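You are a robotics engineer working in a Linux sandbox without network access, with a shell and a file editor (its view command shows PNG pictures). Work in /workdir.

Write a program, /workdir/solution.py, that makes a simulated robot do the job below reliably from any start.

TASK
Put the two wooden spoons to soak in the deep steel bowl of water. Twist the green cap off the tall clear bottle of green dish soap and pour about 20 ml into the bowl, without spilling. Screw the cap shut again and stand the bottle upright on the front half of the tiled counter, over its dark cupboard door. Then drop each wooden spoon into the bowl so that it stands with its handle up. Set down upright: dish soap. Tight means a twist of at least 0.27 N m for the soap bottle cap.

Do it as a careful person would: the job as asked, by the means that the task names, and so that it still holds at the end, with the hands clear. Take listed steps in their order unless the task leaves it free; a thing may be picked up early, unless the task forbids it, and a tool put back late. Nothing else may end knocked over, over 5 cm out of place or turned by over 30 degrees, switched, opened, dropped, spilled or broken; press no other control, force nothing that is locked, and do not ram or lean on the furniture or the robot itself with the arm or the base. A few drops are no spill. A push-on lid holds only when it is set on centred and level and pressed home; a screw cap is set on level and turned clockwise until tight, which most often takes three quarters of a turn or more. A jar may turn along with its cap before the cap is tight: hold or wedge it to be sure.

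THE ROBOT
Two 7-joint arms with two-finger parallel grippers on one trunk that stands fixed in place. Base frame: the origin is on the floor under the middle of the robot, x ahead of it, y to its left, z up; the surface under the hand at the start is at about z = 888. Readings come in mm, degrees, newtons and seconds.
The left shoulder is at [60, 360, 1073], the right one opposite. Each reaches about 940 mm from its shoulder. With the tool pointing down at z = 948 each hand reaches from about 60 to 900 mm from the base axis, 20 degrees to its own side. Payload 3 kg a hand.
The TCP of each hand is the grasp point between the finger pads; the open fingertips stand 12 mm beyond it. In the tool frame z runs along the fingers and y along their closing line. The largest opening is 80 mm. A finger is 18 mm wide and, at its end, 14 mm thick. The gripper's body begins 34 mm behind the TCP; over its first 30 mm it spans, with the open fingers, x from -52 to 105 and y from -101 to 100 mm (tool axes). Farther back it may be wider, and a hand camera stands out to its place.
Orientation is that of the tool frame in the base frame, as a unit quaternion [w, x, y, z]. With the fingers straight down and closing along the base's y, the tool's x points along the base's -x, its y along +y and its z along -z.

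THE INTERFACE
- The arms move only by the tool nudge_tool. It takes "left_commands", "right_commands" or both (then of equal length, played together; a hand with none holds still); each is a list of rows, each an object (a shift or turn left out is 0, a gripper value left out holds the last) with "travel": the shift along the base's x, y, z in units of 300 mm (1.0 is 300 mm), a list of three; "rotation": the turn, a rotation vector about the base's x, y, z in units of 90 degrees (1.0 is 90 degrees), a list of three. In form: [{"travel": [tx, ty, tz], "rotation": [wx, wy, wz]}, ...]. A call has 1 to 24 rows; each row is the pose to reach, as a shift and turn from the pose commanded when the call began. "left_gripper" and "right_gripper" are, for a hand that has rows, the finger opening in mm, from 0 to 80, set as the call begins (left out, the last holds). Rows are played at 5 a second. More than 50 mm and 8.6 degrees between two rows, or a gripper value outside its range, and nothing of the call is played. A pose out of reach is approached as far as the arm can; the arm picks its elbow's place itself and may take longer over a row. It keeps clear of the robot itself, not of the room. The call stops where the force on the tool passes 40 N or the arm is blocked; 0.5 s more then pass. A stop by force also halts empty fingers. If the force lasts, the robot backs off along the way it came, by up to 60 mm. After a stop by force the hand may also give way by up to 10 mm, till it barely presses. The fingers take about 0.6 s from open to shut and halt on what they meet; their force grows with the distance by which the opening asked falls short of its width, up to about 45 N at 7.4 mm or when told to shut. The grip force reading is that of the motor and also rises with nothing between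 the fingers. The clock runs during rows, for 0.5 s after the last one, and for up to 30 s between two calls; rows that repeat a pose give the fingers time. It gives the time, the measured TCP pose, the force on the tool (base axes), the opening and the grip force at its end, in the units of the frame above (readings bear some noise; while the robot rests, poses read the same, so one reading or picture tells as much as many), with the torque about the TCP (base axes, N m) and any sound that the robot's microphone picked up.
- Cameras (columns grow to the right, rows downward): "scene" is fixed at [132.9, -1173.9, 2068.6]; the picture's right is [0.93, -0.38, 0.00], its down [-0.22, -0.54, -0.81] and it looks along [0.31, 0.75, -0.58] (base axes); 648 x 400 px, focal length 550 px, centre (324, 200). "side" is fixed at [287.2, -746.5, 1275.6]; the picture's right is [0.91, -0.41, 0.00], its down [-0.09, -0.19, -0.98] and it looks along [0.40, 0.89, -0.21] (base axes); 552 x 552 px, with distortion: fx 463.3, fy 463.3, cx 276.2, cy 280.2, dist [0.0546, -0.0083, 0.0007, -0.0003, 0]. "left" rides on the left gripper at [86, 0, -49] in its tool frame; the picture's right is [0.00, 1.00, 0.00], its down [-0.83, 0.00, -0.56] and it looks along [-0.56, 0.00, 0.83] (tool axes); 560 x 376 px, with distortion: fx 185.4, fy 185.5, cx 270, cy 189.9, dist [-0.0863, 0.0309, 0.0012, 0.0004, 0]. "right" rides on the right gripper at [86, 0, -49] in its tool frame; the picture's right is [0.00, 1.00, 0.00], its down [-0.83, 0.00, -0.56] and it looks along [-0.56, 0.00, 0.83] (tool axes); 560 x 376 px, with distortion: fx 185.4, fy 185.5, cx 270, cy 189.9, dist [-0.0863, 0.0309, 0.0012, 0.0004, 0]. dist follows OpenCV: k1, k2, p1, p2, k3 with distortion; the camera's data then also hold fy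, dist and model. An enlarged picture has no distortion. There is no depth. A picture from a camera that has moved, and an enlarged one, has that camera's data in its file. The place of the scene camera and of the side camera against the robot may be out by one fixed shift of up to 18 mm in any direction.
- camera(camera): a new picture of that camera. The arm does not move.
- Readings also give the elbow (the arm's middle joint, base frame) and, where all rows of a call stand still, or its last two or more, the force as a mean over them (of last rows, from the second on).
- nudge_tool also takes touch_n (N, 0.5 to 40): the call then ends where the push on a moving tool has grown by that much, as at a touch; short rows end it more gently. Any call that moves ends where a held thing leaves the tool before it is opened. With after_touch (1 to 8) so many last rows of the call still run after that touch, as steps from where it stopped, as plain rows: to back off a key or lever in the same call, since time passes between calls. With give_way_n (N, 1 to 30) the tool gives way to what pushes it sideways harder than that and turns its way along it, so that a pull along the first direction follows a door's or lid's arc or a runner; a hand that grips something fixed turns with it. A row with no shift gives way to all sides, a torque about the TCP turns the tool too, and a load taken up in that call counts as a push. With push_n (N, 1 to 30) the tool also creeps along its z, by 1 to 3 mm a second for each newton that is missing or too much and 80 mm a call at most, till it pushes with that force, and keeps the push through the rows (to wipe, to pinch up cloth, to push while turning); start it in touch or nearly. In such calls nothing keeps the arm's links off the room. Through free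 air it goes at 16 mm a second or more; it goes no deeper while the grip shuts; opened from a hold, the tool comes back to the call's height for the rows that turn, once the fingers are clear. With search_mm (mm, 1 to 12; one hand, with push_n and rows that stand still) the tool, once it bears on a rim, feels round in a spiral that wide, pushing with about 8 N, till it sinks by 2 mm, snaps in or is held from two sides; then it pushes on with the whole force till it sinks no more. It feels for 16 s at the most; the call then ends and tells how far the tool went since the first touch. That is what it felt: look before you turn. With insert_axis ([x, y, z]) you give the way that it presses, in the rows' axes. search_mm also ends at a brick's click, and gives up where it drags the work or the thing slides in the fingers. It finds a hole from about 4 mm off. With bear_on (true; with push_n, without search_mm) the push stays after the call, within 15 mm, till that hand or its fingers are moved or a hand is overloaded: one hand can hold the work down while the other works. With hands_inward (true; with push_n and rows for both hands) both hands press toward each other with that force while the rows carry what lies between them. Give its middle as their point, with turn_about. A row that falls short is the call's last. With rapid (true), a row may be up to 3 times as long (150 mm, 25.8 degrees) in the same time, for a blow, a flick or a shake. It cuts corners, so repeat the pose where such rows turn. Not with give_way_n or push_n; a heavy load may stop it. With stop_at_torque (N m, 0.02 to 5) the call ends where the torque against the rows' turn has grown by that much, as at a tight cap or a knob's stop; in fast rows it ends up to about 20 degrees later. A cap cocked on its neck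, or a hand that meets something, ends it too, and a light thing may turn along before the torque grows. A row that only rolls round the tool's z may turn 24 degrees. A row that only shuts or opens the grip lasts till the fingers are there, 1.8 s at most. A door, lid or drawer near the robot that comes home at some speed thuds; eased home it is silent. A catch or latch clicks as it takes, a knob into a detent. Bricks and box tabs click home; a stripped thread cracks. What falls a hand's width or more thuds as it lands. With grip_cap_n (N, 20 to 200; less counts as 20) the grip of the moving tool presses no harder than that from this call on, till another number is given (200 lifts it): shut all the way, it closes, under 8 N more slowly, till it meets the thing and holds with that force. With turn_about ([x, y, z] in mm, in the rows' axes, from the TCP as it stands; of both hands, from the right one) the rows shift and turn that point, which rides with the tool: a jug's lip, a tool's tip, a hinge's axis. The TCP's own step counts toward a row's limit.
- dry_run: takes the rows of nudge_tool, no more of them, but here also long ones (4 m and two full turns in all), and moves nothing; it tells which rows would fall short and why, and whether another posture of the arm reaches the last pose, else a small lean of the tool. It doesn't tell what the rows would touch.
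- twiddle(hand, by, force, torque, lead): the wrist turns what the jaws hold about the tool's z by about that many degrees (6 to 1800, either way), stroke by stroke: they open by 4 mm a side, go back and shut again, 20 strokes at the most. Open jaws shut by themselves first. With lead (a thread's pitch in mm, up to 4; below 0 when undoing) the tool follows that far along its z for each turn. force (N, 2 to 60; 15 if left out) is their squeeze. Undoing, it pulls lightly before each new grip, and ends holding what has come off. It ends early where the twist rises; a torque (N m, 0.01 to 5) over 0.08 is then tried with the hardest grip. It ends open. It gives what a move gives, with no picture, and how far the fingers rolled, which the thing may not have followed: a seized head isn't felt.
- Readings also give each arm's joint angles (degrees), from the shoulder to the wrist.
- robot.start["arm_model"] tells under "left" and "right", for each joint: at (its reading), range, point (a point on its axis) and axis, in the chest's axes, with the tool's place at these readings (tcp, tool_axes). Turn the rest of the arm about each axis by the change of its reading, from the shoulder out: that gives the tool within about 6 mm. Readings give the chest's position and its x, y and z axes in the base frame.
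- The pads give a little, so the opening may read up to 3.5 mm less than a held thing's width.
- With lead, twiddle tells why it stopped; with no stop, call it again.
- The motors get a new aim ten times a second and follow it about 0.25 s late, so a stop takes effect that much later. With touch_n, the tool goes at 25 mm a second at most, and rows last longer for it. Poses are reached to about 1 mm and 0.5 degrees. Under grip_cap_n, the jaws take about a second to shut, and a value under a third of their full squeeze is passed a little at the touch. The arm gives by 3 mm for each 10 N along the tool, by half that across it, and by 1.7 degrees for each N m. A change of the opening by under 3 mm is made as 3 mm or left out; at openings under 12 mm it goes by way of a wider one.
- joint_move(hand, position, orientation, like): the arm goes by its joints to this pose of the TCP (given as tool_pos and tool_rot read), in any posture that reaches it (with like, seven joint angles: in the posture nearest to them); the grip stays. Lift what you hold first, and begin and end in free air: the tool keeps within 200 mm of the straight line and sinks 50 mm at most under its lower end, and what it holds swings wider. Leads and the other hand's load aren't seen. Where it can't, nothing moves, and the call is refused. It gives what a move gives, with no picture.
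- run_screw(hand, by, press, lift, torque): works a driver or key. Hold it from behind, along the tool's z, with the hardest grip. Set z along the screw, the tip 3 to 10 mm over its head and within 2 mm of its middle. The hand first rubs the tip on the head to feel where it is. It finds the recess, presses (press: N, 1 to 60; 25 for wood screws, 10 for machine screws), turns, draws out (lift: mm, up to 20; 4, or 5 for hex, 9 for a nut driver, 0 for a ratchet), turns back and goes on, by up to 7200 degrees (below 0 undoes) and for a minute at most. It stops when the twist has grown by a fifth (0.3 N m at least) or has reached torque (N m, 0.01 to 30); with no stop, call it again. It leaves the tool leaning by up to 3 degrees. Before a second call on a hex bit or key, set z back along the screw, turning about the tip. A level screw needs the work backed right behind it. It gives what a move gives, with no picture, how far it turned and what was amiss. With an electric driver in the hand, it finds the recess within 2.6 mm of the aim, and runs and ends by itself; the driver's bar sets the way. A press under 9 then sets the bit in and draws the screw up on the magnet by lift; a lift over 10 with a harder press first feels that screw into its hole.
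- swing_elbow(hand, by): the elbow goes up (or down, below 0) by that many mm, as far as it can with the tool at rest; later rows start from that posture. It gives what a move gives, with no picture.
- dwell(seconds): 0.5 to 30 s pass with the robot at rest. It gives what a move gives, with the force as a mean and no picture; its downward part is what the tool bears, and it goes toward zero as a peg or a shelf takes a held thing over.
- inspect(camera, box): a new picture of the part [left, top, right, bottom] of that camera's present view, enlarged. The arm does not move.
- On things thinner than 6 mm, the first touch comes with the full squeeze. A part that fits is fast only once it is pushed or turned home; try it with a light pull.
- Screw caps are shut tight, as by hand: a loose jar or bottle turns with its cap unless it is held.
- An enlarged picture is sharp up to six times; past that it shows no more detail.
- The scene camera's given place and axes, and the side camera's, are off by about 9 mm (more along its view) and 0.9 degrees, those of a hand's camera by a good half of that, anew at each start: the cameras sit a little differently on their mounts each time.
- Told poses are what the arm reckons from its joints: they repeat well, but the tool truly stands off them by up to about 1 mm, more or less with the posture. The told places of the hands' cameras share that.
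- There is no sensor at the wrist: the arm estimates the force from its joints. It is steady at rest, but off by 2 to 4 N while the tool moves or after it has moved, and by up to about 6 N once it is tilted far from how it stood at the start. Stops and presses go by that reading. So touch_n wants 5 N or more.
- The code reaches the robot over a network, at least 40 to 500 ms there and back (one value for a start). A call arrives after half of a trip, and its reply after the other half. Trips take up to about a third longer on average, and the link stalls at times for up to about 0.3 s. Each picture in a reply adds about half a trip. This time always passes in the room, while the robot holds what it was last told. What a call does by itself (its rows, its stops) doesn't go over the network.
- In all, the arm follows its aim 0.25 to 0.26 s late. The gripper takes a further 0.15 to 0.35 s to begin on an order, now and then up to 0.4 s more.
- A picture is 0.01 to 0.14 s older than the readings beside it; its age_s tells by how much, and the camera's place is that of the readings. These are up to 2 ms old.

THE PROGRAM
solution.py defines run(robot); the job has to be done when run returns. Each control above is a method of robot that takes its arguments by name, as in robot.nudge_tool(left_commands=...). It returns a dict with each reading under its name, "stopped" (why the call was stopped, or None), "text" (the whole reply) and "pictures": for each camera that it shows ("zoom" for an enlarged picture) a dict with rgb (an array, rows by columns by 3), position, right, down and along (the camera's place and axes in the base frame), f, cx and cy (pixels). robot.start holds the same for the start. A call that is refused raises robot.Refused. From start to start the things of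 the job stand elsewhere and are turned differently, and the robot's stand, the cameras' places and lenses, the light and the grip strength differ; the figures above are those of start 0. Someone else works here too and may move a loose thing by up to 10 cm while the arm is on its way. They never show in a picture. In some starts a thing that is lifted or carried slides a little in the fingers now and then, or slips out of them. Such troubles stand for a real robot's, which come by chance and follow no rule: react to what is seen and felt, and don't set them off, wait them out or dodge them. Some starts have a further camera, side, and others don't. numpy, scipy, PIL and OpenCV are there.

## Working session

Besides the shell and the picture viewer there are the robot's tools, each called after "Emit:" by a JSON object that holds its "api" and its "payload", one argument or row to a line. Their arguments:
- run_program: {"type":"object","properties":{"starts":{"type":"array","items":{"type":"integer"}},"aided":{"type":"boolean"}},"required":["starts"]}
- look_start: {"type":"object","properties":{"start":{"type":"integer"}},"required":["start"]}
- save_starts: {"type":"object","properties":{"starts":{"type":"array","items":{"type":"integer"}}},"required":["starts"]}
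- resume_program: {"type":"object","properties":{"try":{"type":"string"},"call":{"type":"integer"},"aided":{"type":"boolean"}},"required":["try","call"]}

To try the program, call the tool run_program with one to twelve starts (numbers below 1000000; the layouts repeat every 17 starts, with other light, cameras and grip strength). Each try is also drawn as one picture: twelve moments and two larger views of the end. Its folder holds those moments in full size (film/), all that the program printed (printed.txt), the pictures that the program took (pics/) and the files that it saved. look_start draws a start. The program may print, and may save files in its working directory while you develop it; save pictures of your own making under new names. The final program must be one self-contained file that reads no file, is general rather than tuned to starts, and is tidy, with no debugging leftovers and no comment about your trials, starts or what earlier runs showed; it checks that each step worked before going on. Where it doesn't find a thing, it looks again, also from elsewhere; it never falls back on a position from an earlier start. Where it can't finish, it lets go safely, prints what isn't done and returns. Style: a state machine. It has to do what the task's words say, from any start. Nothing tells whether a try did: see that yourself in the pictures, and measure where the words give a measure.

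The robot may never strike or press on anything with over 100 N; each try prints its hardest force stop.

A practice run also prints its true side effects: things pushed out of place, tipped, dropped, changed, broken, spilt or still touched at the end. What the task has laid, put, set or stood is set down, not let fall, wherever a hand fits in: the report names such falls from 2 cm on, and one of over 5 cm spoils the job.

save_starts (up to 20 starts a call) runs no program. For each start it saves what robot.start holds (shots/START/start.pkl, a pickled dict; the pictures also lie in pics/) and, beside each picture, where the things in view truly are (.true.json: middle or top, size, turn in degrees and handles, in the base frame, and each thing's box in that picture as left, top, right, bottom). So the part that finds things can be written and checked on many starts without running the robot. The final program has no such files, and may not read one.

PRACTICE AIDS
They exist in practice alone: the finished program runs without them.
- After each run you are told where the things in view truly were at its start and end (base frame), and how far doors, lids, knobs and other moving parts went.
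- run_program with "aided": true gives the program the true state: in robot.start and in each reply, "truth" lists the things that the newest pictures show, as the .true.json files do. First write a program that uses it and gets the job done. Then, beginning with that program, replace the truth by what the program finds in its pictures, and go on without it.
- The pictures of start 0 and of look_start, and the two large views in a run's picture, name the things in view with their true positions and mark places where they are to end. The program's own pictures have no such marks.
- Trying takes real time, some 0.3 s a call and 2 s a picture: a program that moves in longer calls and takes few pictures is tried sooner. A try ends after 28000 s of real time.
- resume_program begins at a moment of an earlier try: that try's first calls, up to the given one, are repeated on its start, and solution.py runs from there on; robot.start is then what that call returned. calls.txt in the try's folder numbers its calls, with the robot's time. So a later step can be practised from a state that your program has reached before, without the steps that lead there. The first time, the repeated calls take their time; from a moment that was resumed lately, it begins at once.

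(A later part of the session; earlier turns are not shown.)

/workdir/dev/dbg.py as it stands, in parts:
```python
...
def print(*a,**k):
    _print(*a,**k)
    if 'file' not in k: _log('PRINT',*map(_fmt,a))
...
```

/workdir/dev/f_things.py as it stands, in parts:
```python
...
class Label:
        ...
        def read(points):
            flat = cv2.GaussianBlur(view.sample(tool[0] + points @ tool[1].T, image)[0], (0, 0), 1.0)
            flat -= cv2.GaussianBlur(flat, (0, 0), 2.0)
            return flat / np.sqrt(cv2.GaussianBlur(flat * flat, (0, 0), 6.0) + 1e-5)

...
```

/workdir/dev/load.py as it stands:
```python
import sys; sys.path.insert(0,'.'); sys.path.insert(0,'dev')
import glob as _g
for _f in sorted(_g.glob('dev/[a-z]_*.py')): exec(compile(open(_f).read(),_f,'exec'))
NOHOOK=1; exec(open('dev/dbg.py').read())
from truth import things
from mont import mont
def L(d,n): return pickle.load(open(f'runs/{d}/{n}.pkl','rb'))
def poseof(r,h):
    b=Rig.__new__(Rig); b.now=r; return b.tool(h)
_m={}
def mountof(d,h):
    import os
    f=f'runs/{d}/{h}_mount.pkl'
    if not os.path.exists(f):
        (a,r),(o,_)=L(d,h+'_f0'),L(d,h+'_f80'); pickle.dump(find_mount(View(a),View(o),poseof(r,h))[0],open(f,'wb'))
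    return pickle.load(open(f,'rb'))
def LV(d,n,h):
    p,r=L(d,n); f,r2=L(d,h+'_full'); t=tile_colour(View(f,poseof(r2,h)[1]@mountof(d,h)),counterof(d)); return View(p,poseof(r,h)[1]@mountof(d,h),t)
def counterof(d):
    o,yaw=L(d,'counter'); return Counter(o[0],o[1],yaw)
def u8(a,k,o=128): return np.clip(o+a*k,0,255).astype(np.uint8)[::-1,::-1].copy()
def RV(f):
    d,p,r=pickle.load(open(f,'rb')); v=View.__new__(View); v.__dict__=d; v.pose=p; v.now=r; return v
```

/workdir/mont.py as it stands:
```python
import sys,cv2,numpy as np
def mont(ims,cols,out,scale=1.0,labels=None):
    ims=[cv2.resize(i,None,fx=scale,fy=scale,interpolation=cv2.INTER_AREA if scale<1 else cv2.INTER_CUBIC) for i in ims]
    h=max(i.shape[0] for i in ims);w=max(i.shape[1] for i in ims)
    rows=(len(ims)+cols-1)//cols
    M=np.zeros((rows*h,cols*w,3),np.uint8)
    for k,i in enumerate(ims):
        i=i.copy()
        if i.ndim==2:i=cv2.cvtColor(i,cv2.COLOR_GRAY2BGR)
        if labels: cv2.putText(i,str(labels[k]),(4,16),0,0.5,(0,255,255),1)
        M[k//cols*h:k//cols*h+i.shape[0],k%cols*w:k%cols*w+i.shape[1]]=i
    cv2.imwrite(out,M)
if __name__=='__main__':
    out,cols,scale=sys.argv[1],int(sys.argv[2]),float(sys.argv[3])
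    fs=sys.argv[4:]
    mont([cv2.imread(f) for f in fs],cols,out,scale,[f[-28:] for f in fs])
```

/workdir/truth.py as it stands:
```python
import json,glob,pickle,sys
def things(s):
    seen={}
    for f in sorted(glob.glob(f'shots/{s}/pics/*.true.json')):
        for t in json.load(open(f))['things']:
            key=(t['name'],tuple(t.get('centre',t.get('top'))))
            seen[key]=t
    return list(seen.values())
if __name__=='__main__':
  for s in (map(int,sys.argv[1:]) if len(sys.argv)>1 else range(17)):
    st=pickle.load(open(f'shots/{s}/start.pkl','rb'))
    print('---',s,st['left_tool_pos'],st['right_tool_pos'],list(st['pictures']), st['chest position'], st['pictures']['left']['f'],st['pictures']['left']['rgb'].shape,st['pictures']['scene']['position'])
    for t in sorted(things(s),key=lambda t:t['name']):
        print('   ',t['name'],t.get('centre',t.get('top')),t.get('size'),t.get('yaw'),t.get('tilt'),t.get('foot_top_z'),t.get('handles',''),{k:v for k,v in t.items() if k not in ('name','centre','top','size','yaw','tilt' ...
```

View /workdir/v/m.png

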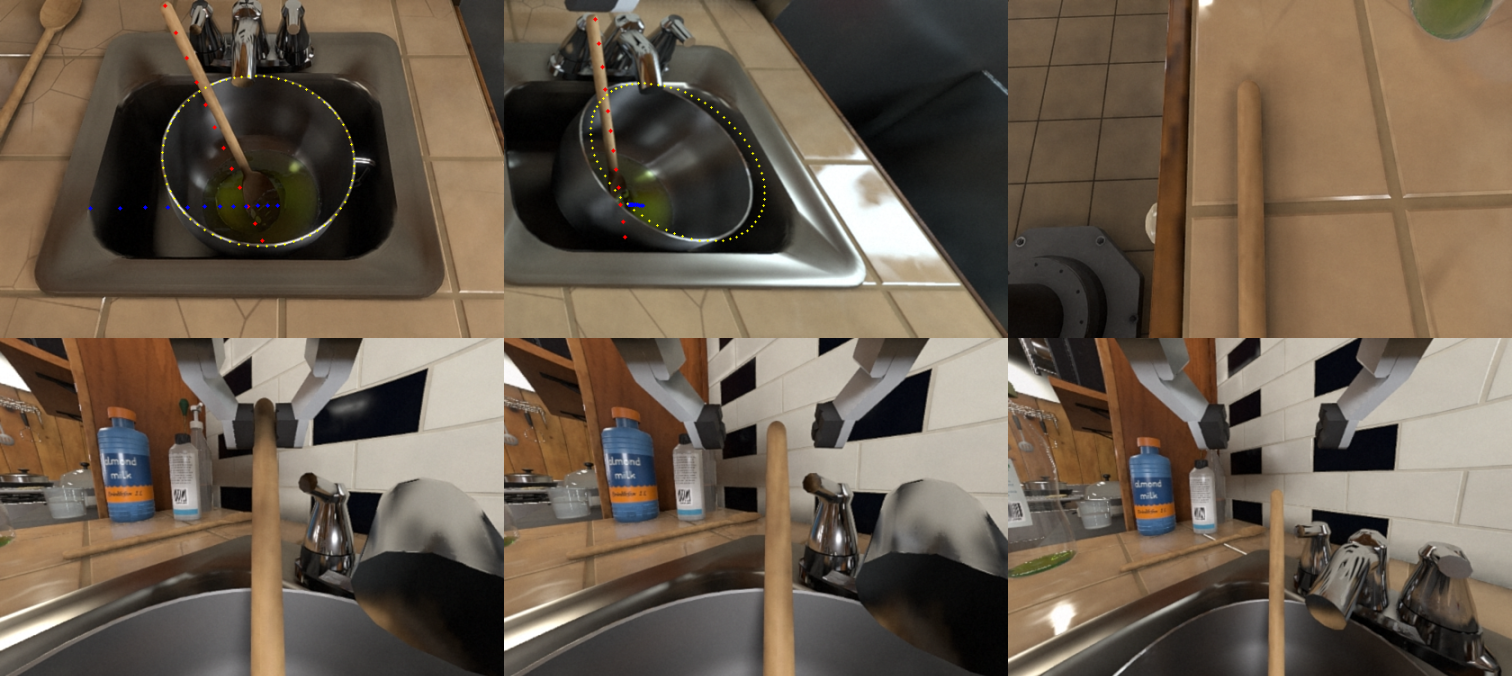

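```bash
cd /workdir; cat > /tmp/a.py <<'E'
exec(open('dev/load.py').read())
import glob
for d in ('011_start1','017_start1','023_start0','023_start2'):
    last=None; print(d)
    for f in sorted(glob.glob(f'runs/{d}/v*.pkl')):
        v=RV(f); r=v.now
        if abs(r['left_grip_width']-30.4)>2 or 'truth' not in r: continue
        T={t['name']:t for t in r['truth']}; p,ax=poseof(r,'left')
        if 'soap bottle cap' in T:
            c=T['soap bottle cap']; cur=((np.array(c['centre'])-p)@ax).round(1).tolist(),c.get('tilt'),round(float(np.degrees(np.arccos(-ax[2,2])))),r['left_grip_width']
            if cur!=last: print('  ',f[16:],cur)
            last=cur
E
python3 /tmp/a.py
```

```text
011_start1
017_start1
   v052_r_label_view.pkl ([-0.3, -0.8, 2.0], 0, 0, 30.3)
   v056_l_read_level.pkl ([0.5, 0.5, 1.9], 20, 20, 30.3)
   v059_r_label_view.pkl ([0.7, 0.3, 1.1], 20, 20, 30.3)
   v061_r_label_view.pkl ([0.7, 0.3, 1.2], 20, 20, 30.3)
   v063_r_label_view.pkl ([0.9, 0.4, 1.2], 20, 20, 30.3)
   v067_r_label_view.pkl ([1.0, 0.5, 1.1], 20, 20, 30.3)
   v072_r_label_view.pkl ([1.0, 0.5, 1.2], 20, 20, 30.3)
   v074_r_label_view.pkl ([0.9, 0.7, 1.3], 20, 20, 30.3)
   v078_r_label_view.pkl ([0.9, 0.6, 1.4], 20, 20, 30.3)
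   v082_r_label_view.pkl ([1.1, 0.6, 1.2], 20, 20, 30.3)
023_start0
   v052_r_label_view.pkl ([-0.8, 0.1, 0.5], 1, 1, 30.4)
   v056_l_read_level.pkl ([-0.2, 0.2, 0.6], 21, 20, 30.4)
   v059_r_label_view.pkl ([-0.1, 0.1, 0.3], 21, 20, 30.4)
   v063_r_label_view.pkl ([-0.3, -0.2, 0.4], 21, 20, 30.4)
   v065_r_label_view.pkl ([-0.2, 0.1, 0.4], 21, 20, 30.4)
   v067_r_label_view.pkl ([-0.1, 0.2, 0.4], 21, 20, 30.4)
   v071_r_label_view.pkl ([-0.0, 0.2, 0.3], 21, 20, 30.4)
   v075_r_label_view.pkl ([0.1, -0.1, 1.2], 21, 20, 30.4)
   v077_r_label_view.pkl ([-0.2, 0.1, 0.3], 21, 20, 30.4)
   v087_r_label_view.pkl ([-0.3, -0.2, 0.4], 21, 20, 30.4)
   v089_r_label_view.pkl ([-0.2, 0.1, 0.3], 21, 20, 30.4)
   v095_r_label_view.pkl ([-0.2, -0.0, 0.3], 21, 20, 30.4)
   v099_r_label_view.pkl ([-0.5, 0.1, 0.5], 21, 20, 30.4)
   v101_r_label_view.pkl ([0.0, 0.1, 1.4], 21, 20, 30.4)
   v103_r_label_view.pkl ([-0.3, 0.1, 0.4], 21, 20, 30.4)
023_start2
   v052_r_label_view.pkl ([-0.2, -0.6, 2.8], 0, 0, 30.7)
   v056_l_read_level.pkl ([0.0, 0.3, 2.6], 20, 20, 30.7)
   v059_r_label_view.pkl ([0.1, 0.0, 2.6], 20, 20, 30.7)
   v061_r_label_view.pkl ([0.1, 0.1, 2.6], 20, 20, 30.7)
   v065_r_label_view.pkl ([0.2, 0.0, 2.6], 20, 20, 30.7)
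   v067_r_label_view.pkl ([0.3, 0.2, 2.5], 20, 20, 30.7)
   v073_r_label_view.pkl ([0.2, 0.2, 2.6], 20, 20, 30.7)
   v077_r_label_view.pkl ([0.0, -0.1, 2.5], 20, 20, 30.7)
   v081_r_label_view.pkl ([-0.0, -0.1, 2.7], 20, 20, 30.7)
   v083_r_label_view.pkl ([0.1, 0.1, 2.7], 20, 20, 30.7)
   v085_r_label_view.pkl ([0.1, 0.3, 2.7], 20, 20, 30.7)
   v089_r_label_view.pkl ([0.1, 0.2, 2.6], 20, 20, 30.7)
   v097_r_label_view.pkl ([0.0, -0.1, 2.5], 20, 20, 30.7)
   v099_r_label_view.pkl ([0.2, 0.2, 2.5], 20, 20, 30.7)
   v101_r_label_view.pkl ([0.1, 0.2, 2.6], 20, 20, 30.7)
   v105_r_label_view.pkl ([0.2, 0.1, 2.6], 20, 20, 30.7)
   v111_r_label_view.pkl ([0.2, 0.3, 2.6], 20, 20, 30.7)
   v115_r_label_view.pkl ([0.1, 0.1, 2.5], 20, 20, 30.7)
   v117_r_label_view.pkl ([0.1, 0.1, 2.6], 20, 20, 30.7)
   v119_r_label_view.pkl ([0.1, 0.0, 2.6], 20, 20, 30.7)
   v121_r_label_view.pkl ([0.2, 0.1, 2.6], 20, 20, 30.7)
   v125_r_label_view.pkl ([0.1, 0.1, 2.6], 20, 20, 30.7)
   v129_r_label_view.pkl ([0.2, 0.1, 2.6], 20, 20, 30.7)
   v131_r_label_view.pkl ([0.1, 0.1, 2.6], 20, 20, 30.7)
   v135_r_label_view.pkl ([-0.1, -0.2, 2.6], 20, 20, 30.7)
   v137_r_label_view.pkl ([0.1, 0.1, 2.6], 20, 20, 30.7)
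```

```bash
cd /workdir && ls && ls dev && wc -l dev/*.py && cat build.sh lg.sh resume.sh
```

```text
build.sh
dev
lg.sh
log.txt
mont.py
pics
resume.sh
runs
shots
solution.py
start0
truth.py
v
a_base.py
b_rig.py
c_view.py
d_room.py
dbg.py
e_spoons.py
f_things.py
fake.py
g_plan.py
h_ways.py
i_ways.py
j_job.py
load.py
old
t1.py
t2.py
t3.py
t4.py
t5.py
   95 dev/a_base.py
   63 dev/b_rig.py
  107 dev/c_view.py
   57 dev/d_room.py
   76 dev/dbg.py
  112 dev/e_spoons.py
  226 dev/f_things.py
   24 dev/fake.py
  188 dev/g_plan.py
  115 dev/h_ways.py
  151 dev/i_ways.py
  346 dev/j_job.py
   23 dev/load.py
   11 dev/t1.py
   10 dev/t2.py
    9 dev/t3.py
    8 dev/t4.py
   19 dev/t5.py
 1640 total
cd /workdir; if [ "$1" = final ]; then cat dev/[a-z]_*.py > solution.py; else cat dev/[a-z]_*.py dev/dbg.py $1 > solution.py; fi; python3 -c "import ast;ast.parse(open('solution.py').read())"; wc -l solution.py
# compact log: sh lg.sh RUN [from-pattern]
cd /workdir; sed -e 's/ q \[[^]]*\]//' -e 's/[a-z]* joints allow[^|]*|//' -e 's/the force on the tool changed by as much.*/TOUCH/' -e 's/  */ /g' runs/$1*/log.txt | grep -v '^[0-9]* v[0-9]' | sed -n "/${2:-.}/,\$p" | cut -c1-${3:-200}
# sh resume.sh runs/DIR/state_NNN.pkl [extra.py]: builds a solution that goes on from a saved job state
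cd /workdir; python3 - $1 $2 <<'P'
import sys,base64,zlib
d=base64.b64encode(zlib.compress(open(sys.argv[1],'rb').read())).decode()
open('/tmp/res.py','w').write(f'''
import base64,zlib
_D=zlib.decompress(base64.b64decode("{d}"))
def run(robot):
    state,job=_load(_D,robot); job.work_through(state)
'''+(open(sys.argv[2]).read() if len(sys.argv)>2 else ''))
P
sh build.sh /tmp/res.py
```

```bash
cd /workdir && cat dev/a_base.py dev/b_rig.py dev/c_view.py
```

```text
import cv2
import numpy as np
from scipy import ndimage, optimize, spatial
from scipy.spatial.transform import Rotation

# Lengths are in mm, angles in degrees, volumes in ml; places are in the base frame.
# A pose is [x, y, z, yaw, lean]: fingers down and the camera facing yaw, swung toward yaw by lean.
UP = np.array([0.0, 0.0, 1.0])
HANDS = ("left", "right")
CAMERA_AT = np.array([86.0, 0.0, -49.0])    # a hand camera's place in its tool frame


class Trouble(Exception):
    """A step did not work."""


# ---------------------------------------------------------------- geometry

def turn(vector):
    return Rotation.from_rotvec(np.radians(vector)).as_matrix()


def turn_of(matrix):
    return np.degrees(Rotation.from_matrix(matrix).as_rotvec())


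def vector(*parts):
    return np.stack(np.broadcast_arrays(*parts), -1).astype(float)


def heading(azimuth):
    return vector(np.cos(np.radians(azimuth)), np.sin(np.radians(azimuth)), 0)


def azimuth_of(way):
    return np.degrees(np.arctan2(way[..., 1], way[..., 0]))


def wrap(angle, period=360.0):
    return (angle + period / 2) % period - period / 2


def norm(way):
    return np.linalg.norm(way, axis=-1)


def at_height(point, z):
    return vector(point[..., 0], point[..., 1], z)


def pose_at(point, yaw=0.0, lean=0.0):
    return vector(*np.moveaxis(np.asarray(point), -1, 0), yaw, lean)


def moved(pose, shift):
    return pose_at(pose[..., :3] + shift, pose[..., 3], pose[..., 4])


def axes_of(pose):
    """The tool's x, y and z axes, as the columns of a matrix."""
    ahead, lean = heading(pose[..., 3]), np.radians(pose[..., 4:])
    return np.stack([-np.cos(lean) * ahead - np.sin(lean) * UP, np.cross(UP, ahead),
                     np.sin(lean) * ahead - np.cos(lean) * UP], -1)


def carrying(point, target, yaw, lean):
    """The pose that brings a point of the tool frame to the target."""
    pose = pose_at(target, yaw, lean)
    return moved(pose, -(axes_of(pose) @ np.asarray(point, float)[..., None])[..., 0])


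def between(a, b, step, swing):
    """Poses along the straight way from pose a (left out) to pose b."""
    change = b - a
    count = np.max(np.maximum(norm(change[..., :3]) / step, norm(change[..., 3:]) / swing))
    return [a + change * share for share in np.linspace(0, 1, max(int(np.ceil(count)), 1) + 1)[1:]]


def choices(*options):
    """Every combination of the options, as one flat array for each."""
    return [values.ravel() for values in np.meshgrid(*options, indexing="ij")]


def grid(rectangle, cell):
    return np.meshgrid(*(np.arange(low, high, cell) for low, high in rectangle), indexing="ij")


def corners(centre, reach):
    return centre + vector(*choices((-1, 1), (-1, 1), (-1, 1))) * reach


def polish(cost, guess, steps):
    """The nearest minimum of cost."""
    simplex = np.array(guess) + np.eye(len(guess) + 1, len(guess)) * steps
    return optimize.minimize(cost, guess, method="Nelder-Mead", options={"initial_simplex": simplex, "xatol": 0.02})


# ---------------------------------------------------------------- the robot

class Rig:
    """The robot's controls in terms of poses."""

    def __init__(self, robot):
        self.robot, self.now = robot, robot.start
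        self.yaw = dict.fromkeys(HANDS, 0.0)

    def call(self, name, **args):
        reply = getattr(self.robot, name)(**args)
        if "left_tool_pos" in reply:
            self.now = reply
        return reply

    def tool(self, hand):
        w, x, y, z = self.now[hand + "_tool_rot"]
        return np.array(self.now[hand + "_tool_pos"], float), Rotation.from_quat([x, y, z, w]).as_matrix()

    def pose(self, hand):
        point, axes = self.tool(hand)
        yaw = self.yaw[hand] + wrap(azimuth_of(axes[:, 1]) - 90 - self.yaw[hand])
        return pose_at(point, yaw, np.degrees(np.arctan2(axes[:, 2] @ heading(yaw), -axes[2, 2])))

    def joints(self, hand):
        return np.array(self.now[hand + "_joint angles"], float)

    def width(self, hand):
        return self.now[hand + "_grip_width"]

    def move(self, hand, *poses, step=40.0, swing=8.0, **options):
        """Go through the poses in straight lines. Returns why the hand stopped early, or None."""
        poses = [self.pose(hand), *poses]
        way = [pose for a, b in zip(poses, poses[1:]) for pose in between(a, b, step, swing)] + poses[-1:]
        while way:
            point, axes = self.tool(hand)
            part, way = way[:20], way[20:]
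            rows = [{"travel": ((pose[:3] - point) / 300).tolist(),
                     "rotation": (turn_of(axes_of(pose) @ axes.T) / 90).tolist()} for pose in part]
            stopped = self.call("nudge_tool", **{hand + "_commands": rows}, **options)["stopped"]
            self.yaw[hand] = part[-1][3]
            if stopped:
                return stopped
        return None

    def reach(self, hand, *poses, **options):
        """A move that has to arrive."""
        stopped = self.move(hand, *poses, **options)
        if stopped or norm(self.pose(hand)[:3] - poses[-1][:3]) > 8:
            raise Trouble(f"the {hand} hand did not arrive ({stopped or 'out of reach'})")

    def shift(self, hand, by, **options):
        return self.move(hand, moved(self.pose(hand), by), **options)

    def grip(self, hand, width):
        rows = [{"travel": [0, 0, 0]}] * 3
        self.call("nudge_tool", **{hand + "_commands": rows, hand + "_gripper": float(width)})
        return self.width(hand)

    def wait(self, seconds):
        self.call("dwell", seconds=float(seconds))


# ---------------------------------------------------------------- pictures

class View:
    """A picture with its camera model."""

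    def __init__(self, picture, shift=0.0, tiles=np.zeros(3)):
        self.rgb, self.tiles = np.asarray(picture["rgb"]), tiles
        self.size = np.array(self.rgb.shape[1::-1])
        self.eye = np.array(picture["position"], float) + shift
        self.axes = np.array([picture["right"], picture["down"], picture["along"]], float)
        self.lens = np.array([[picture["f"], 0, picture["cx"]],
                              [0, picture.get("fy", picture["f"]), picture["cy"]], [0, 0, 1]], float)
        self.dist = np.array(picture.get("dist", np.zeros(5)), float)

    def project(self, points):
        local = (np.asarray(points, float) - self.eye) @ self.axes.T
        flat = np.clip(local[..., :2] / np.maximum(local[..., 2:], 1e-3), -6, 6)
        x, y = flat[..., 0], flat[..., 1]
        k1, k2, p1, p2, k3 = self.dist
        r2 = x * x + y * y
        gain = 1 + r2 * (k1 + r2 * (k2 + r2 * k3))
        bent = np.stack([x * gain + 2 * p1 * x * y + p2 * (r2 + 2 * x * x),
                         y * gain + 2 * p2 * x * y + p1 * (r2 + 2 * y * y)], -1)
        return bent * self.lens.diagonal()[:2] + self.lens[:2, 2]

    def sample(self, points, image):
        """The image at a grid of points, and which of them the picture holds."""
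        pixels = self.project(points).astype(np.float32)
        seen = ((pixels >= 0) & (pixels <= self.size - 1)).all(-1)
        return cv2.remap(image.astype(np.float32), pixels[..., 0], pixels[..., 1], cv2.INTER_LINEAR,
                         borderMode=cv2.BORDER_REPLICATE), seen

    def colours(self):
        """Logarithms of the red, green and blue values, counted from those of the tiles."""
        return np.log(cv2.GaussianBlur(self.rgb.astype(np.float32), (0, 0), 0.8) + 5) - self.tiles


class Eyes:
    """The two hand cameras, with their true mounts and the tiles' colour in each."""

    def __init__(self, rig):
        self.rig = rig
        self.mount = {hand: np.zeros(3) for hand in HANDS}
        self.tiles = {hand: np.zeros(3) for hand in HANDS}
        self.lens = {hand: View(rig.now["pictures"][hand]) for hand in HANDS}
        self.facing = {hand: self.lens[hand].axes @ rig.tool(hand)[1] for hand in HANDS}

    def view(self, hand, picture):
        return View(picture, self.rig.tool(hand)[1] @ self.mount[hand], self.tiles[hand])

    def whole(self, hand):
        return self.view(hand, self.rig.call("camera", camera=hand)["pictures"][hand])

    def zoom(self, hand, points):
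        """An enlarged picture that holds the points."""
        lens, (point, axes) = self.lens[hand], self.rig.tool(hand)
        lens.eye, lens.axes = point + axes @ (CAMERA_AT + self.mount[hand]), self.facing[hand] @ axes.T
        pixels = lens.project(points)
        low = np.clip(pixels.min(0), 0, lens.size - 20)
        high = np.clip(pixels.max(0), low + 20, lens.size)
        box = [int(edge) for edge in (*low, *high)]
        return self.view(hand, self.rig.call("inspect", camera=hand, box=box)["pictures"]["zoom"])

    def calibrate(self, hand):
        """Find the camera's mount by a look at the fingers. Returns whether that worked."""
        self.mount[hand] = np.zeros(3)
        point, axes = self.rig.tool(hand)
        box = point + corners(np.array([9, 0, 4]), [0, 30, 28]) @ axes.T
        self.rig.grip(hand, 0)
        self.rig.wait(0.5)
        shut = self.zoom(hand, box)
        self.rig.grip(hand, 80)
        self.rig.wait(0.5)
        self.mount[hand], match = find_mount(shut, self.zoom(hand, box), (point, axes))
        return match > 0.45


def find_mount(shut, opened, tool):
    """How far a hand camera sits from its told place (tool axes), by the outline of the shut fingers."""
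    face, tip, pad, back, length, cell = 9.0, 12.0, 8.1, 12.8, 15.2, 0.2
    z, y = grid(((-30, 36), (-34, 34)), cell)
    plane = tool[0] + vector(face, y, z) @ tool[1].T
    slopes = [np.gradient(cv2.GaussianBlur(view.sample(plane, view.colours()[..., 1])[0], (0, 0), 1.5))
              for view in (shut, opened)]
    across, ends, sides = (np.tanh(slope / 0.1) for slope in (
        slopes[0][1], abs(slopes[0][0]) - abs(slopes[1][0]), abs(slopes[0][1]) - abs(slopes[1][1])))
    best = (-np.inf,)
    for scale in np.arange(0.78, 1.3, 0.005):
        dz, dy = (axis / scale for axis in grid(((-22, 2), (-18, 18)), cell))
        beside = (dz < -1) & (dz > 1 - length)

        def line(offset):
            return np.maximum(0, 1 - abs(offset) * scale / cell)

        marks = ((across, line(abs(dy) - pad) * np.sign(dy) * beside),
                 (sides, line(abs(dy) - back) * beside),
                 (ends, line(dz) * (abs(dy) < back)))
        match = sum(cv2.matchTemplate(image, (mark / abs(mark).sum()).astype(np.float32), cv2.TM_CCORR)
                    for image, mark in marks)
        i, j = np.unravel_index(np.argmax(match), match.shape)
        if match[i, j] > best[0]:
            best = (match[i, j], scale, y[i, j] + 18, z[i, j] + 22)
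    match, scale, y_tip, z_tip = best
    seen = np.array([face, y_tip, z_tip]) - CAMERA_AT
    return np.array([face, 0, tip]) - seen / scale - CAMERA_AT, float(match) / 3
```

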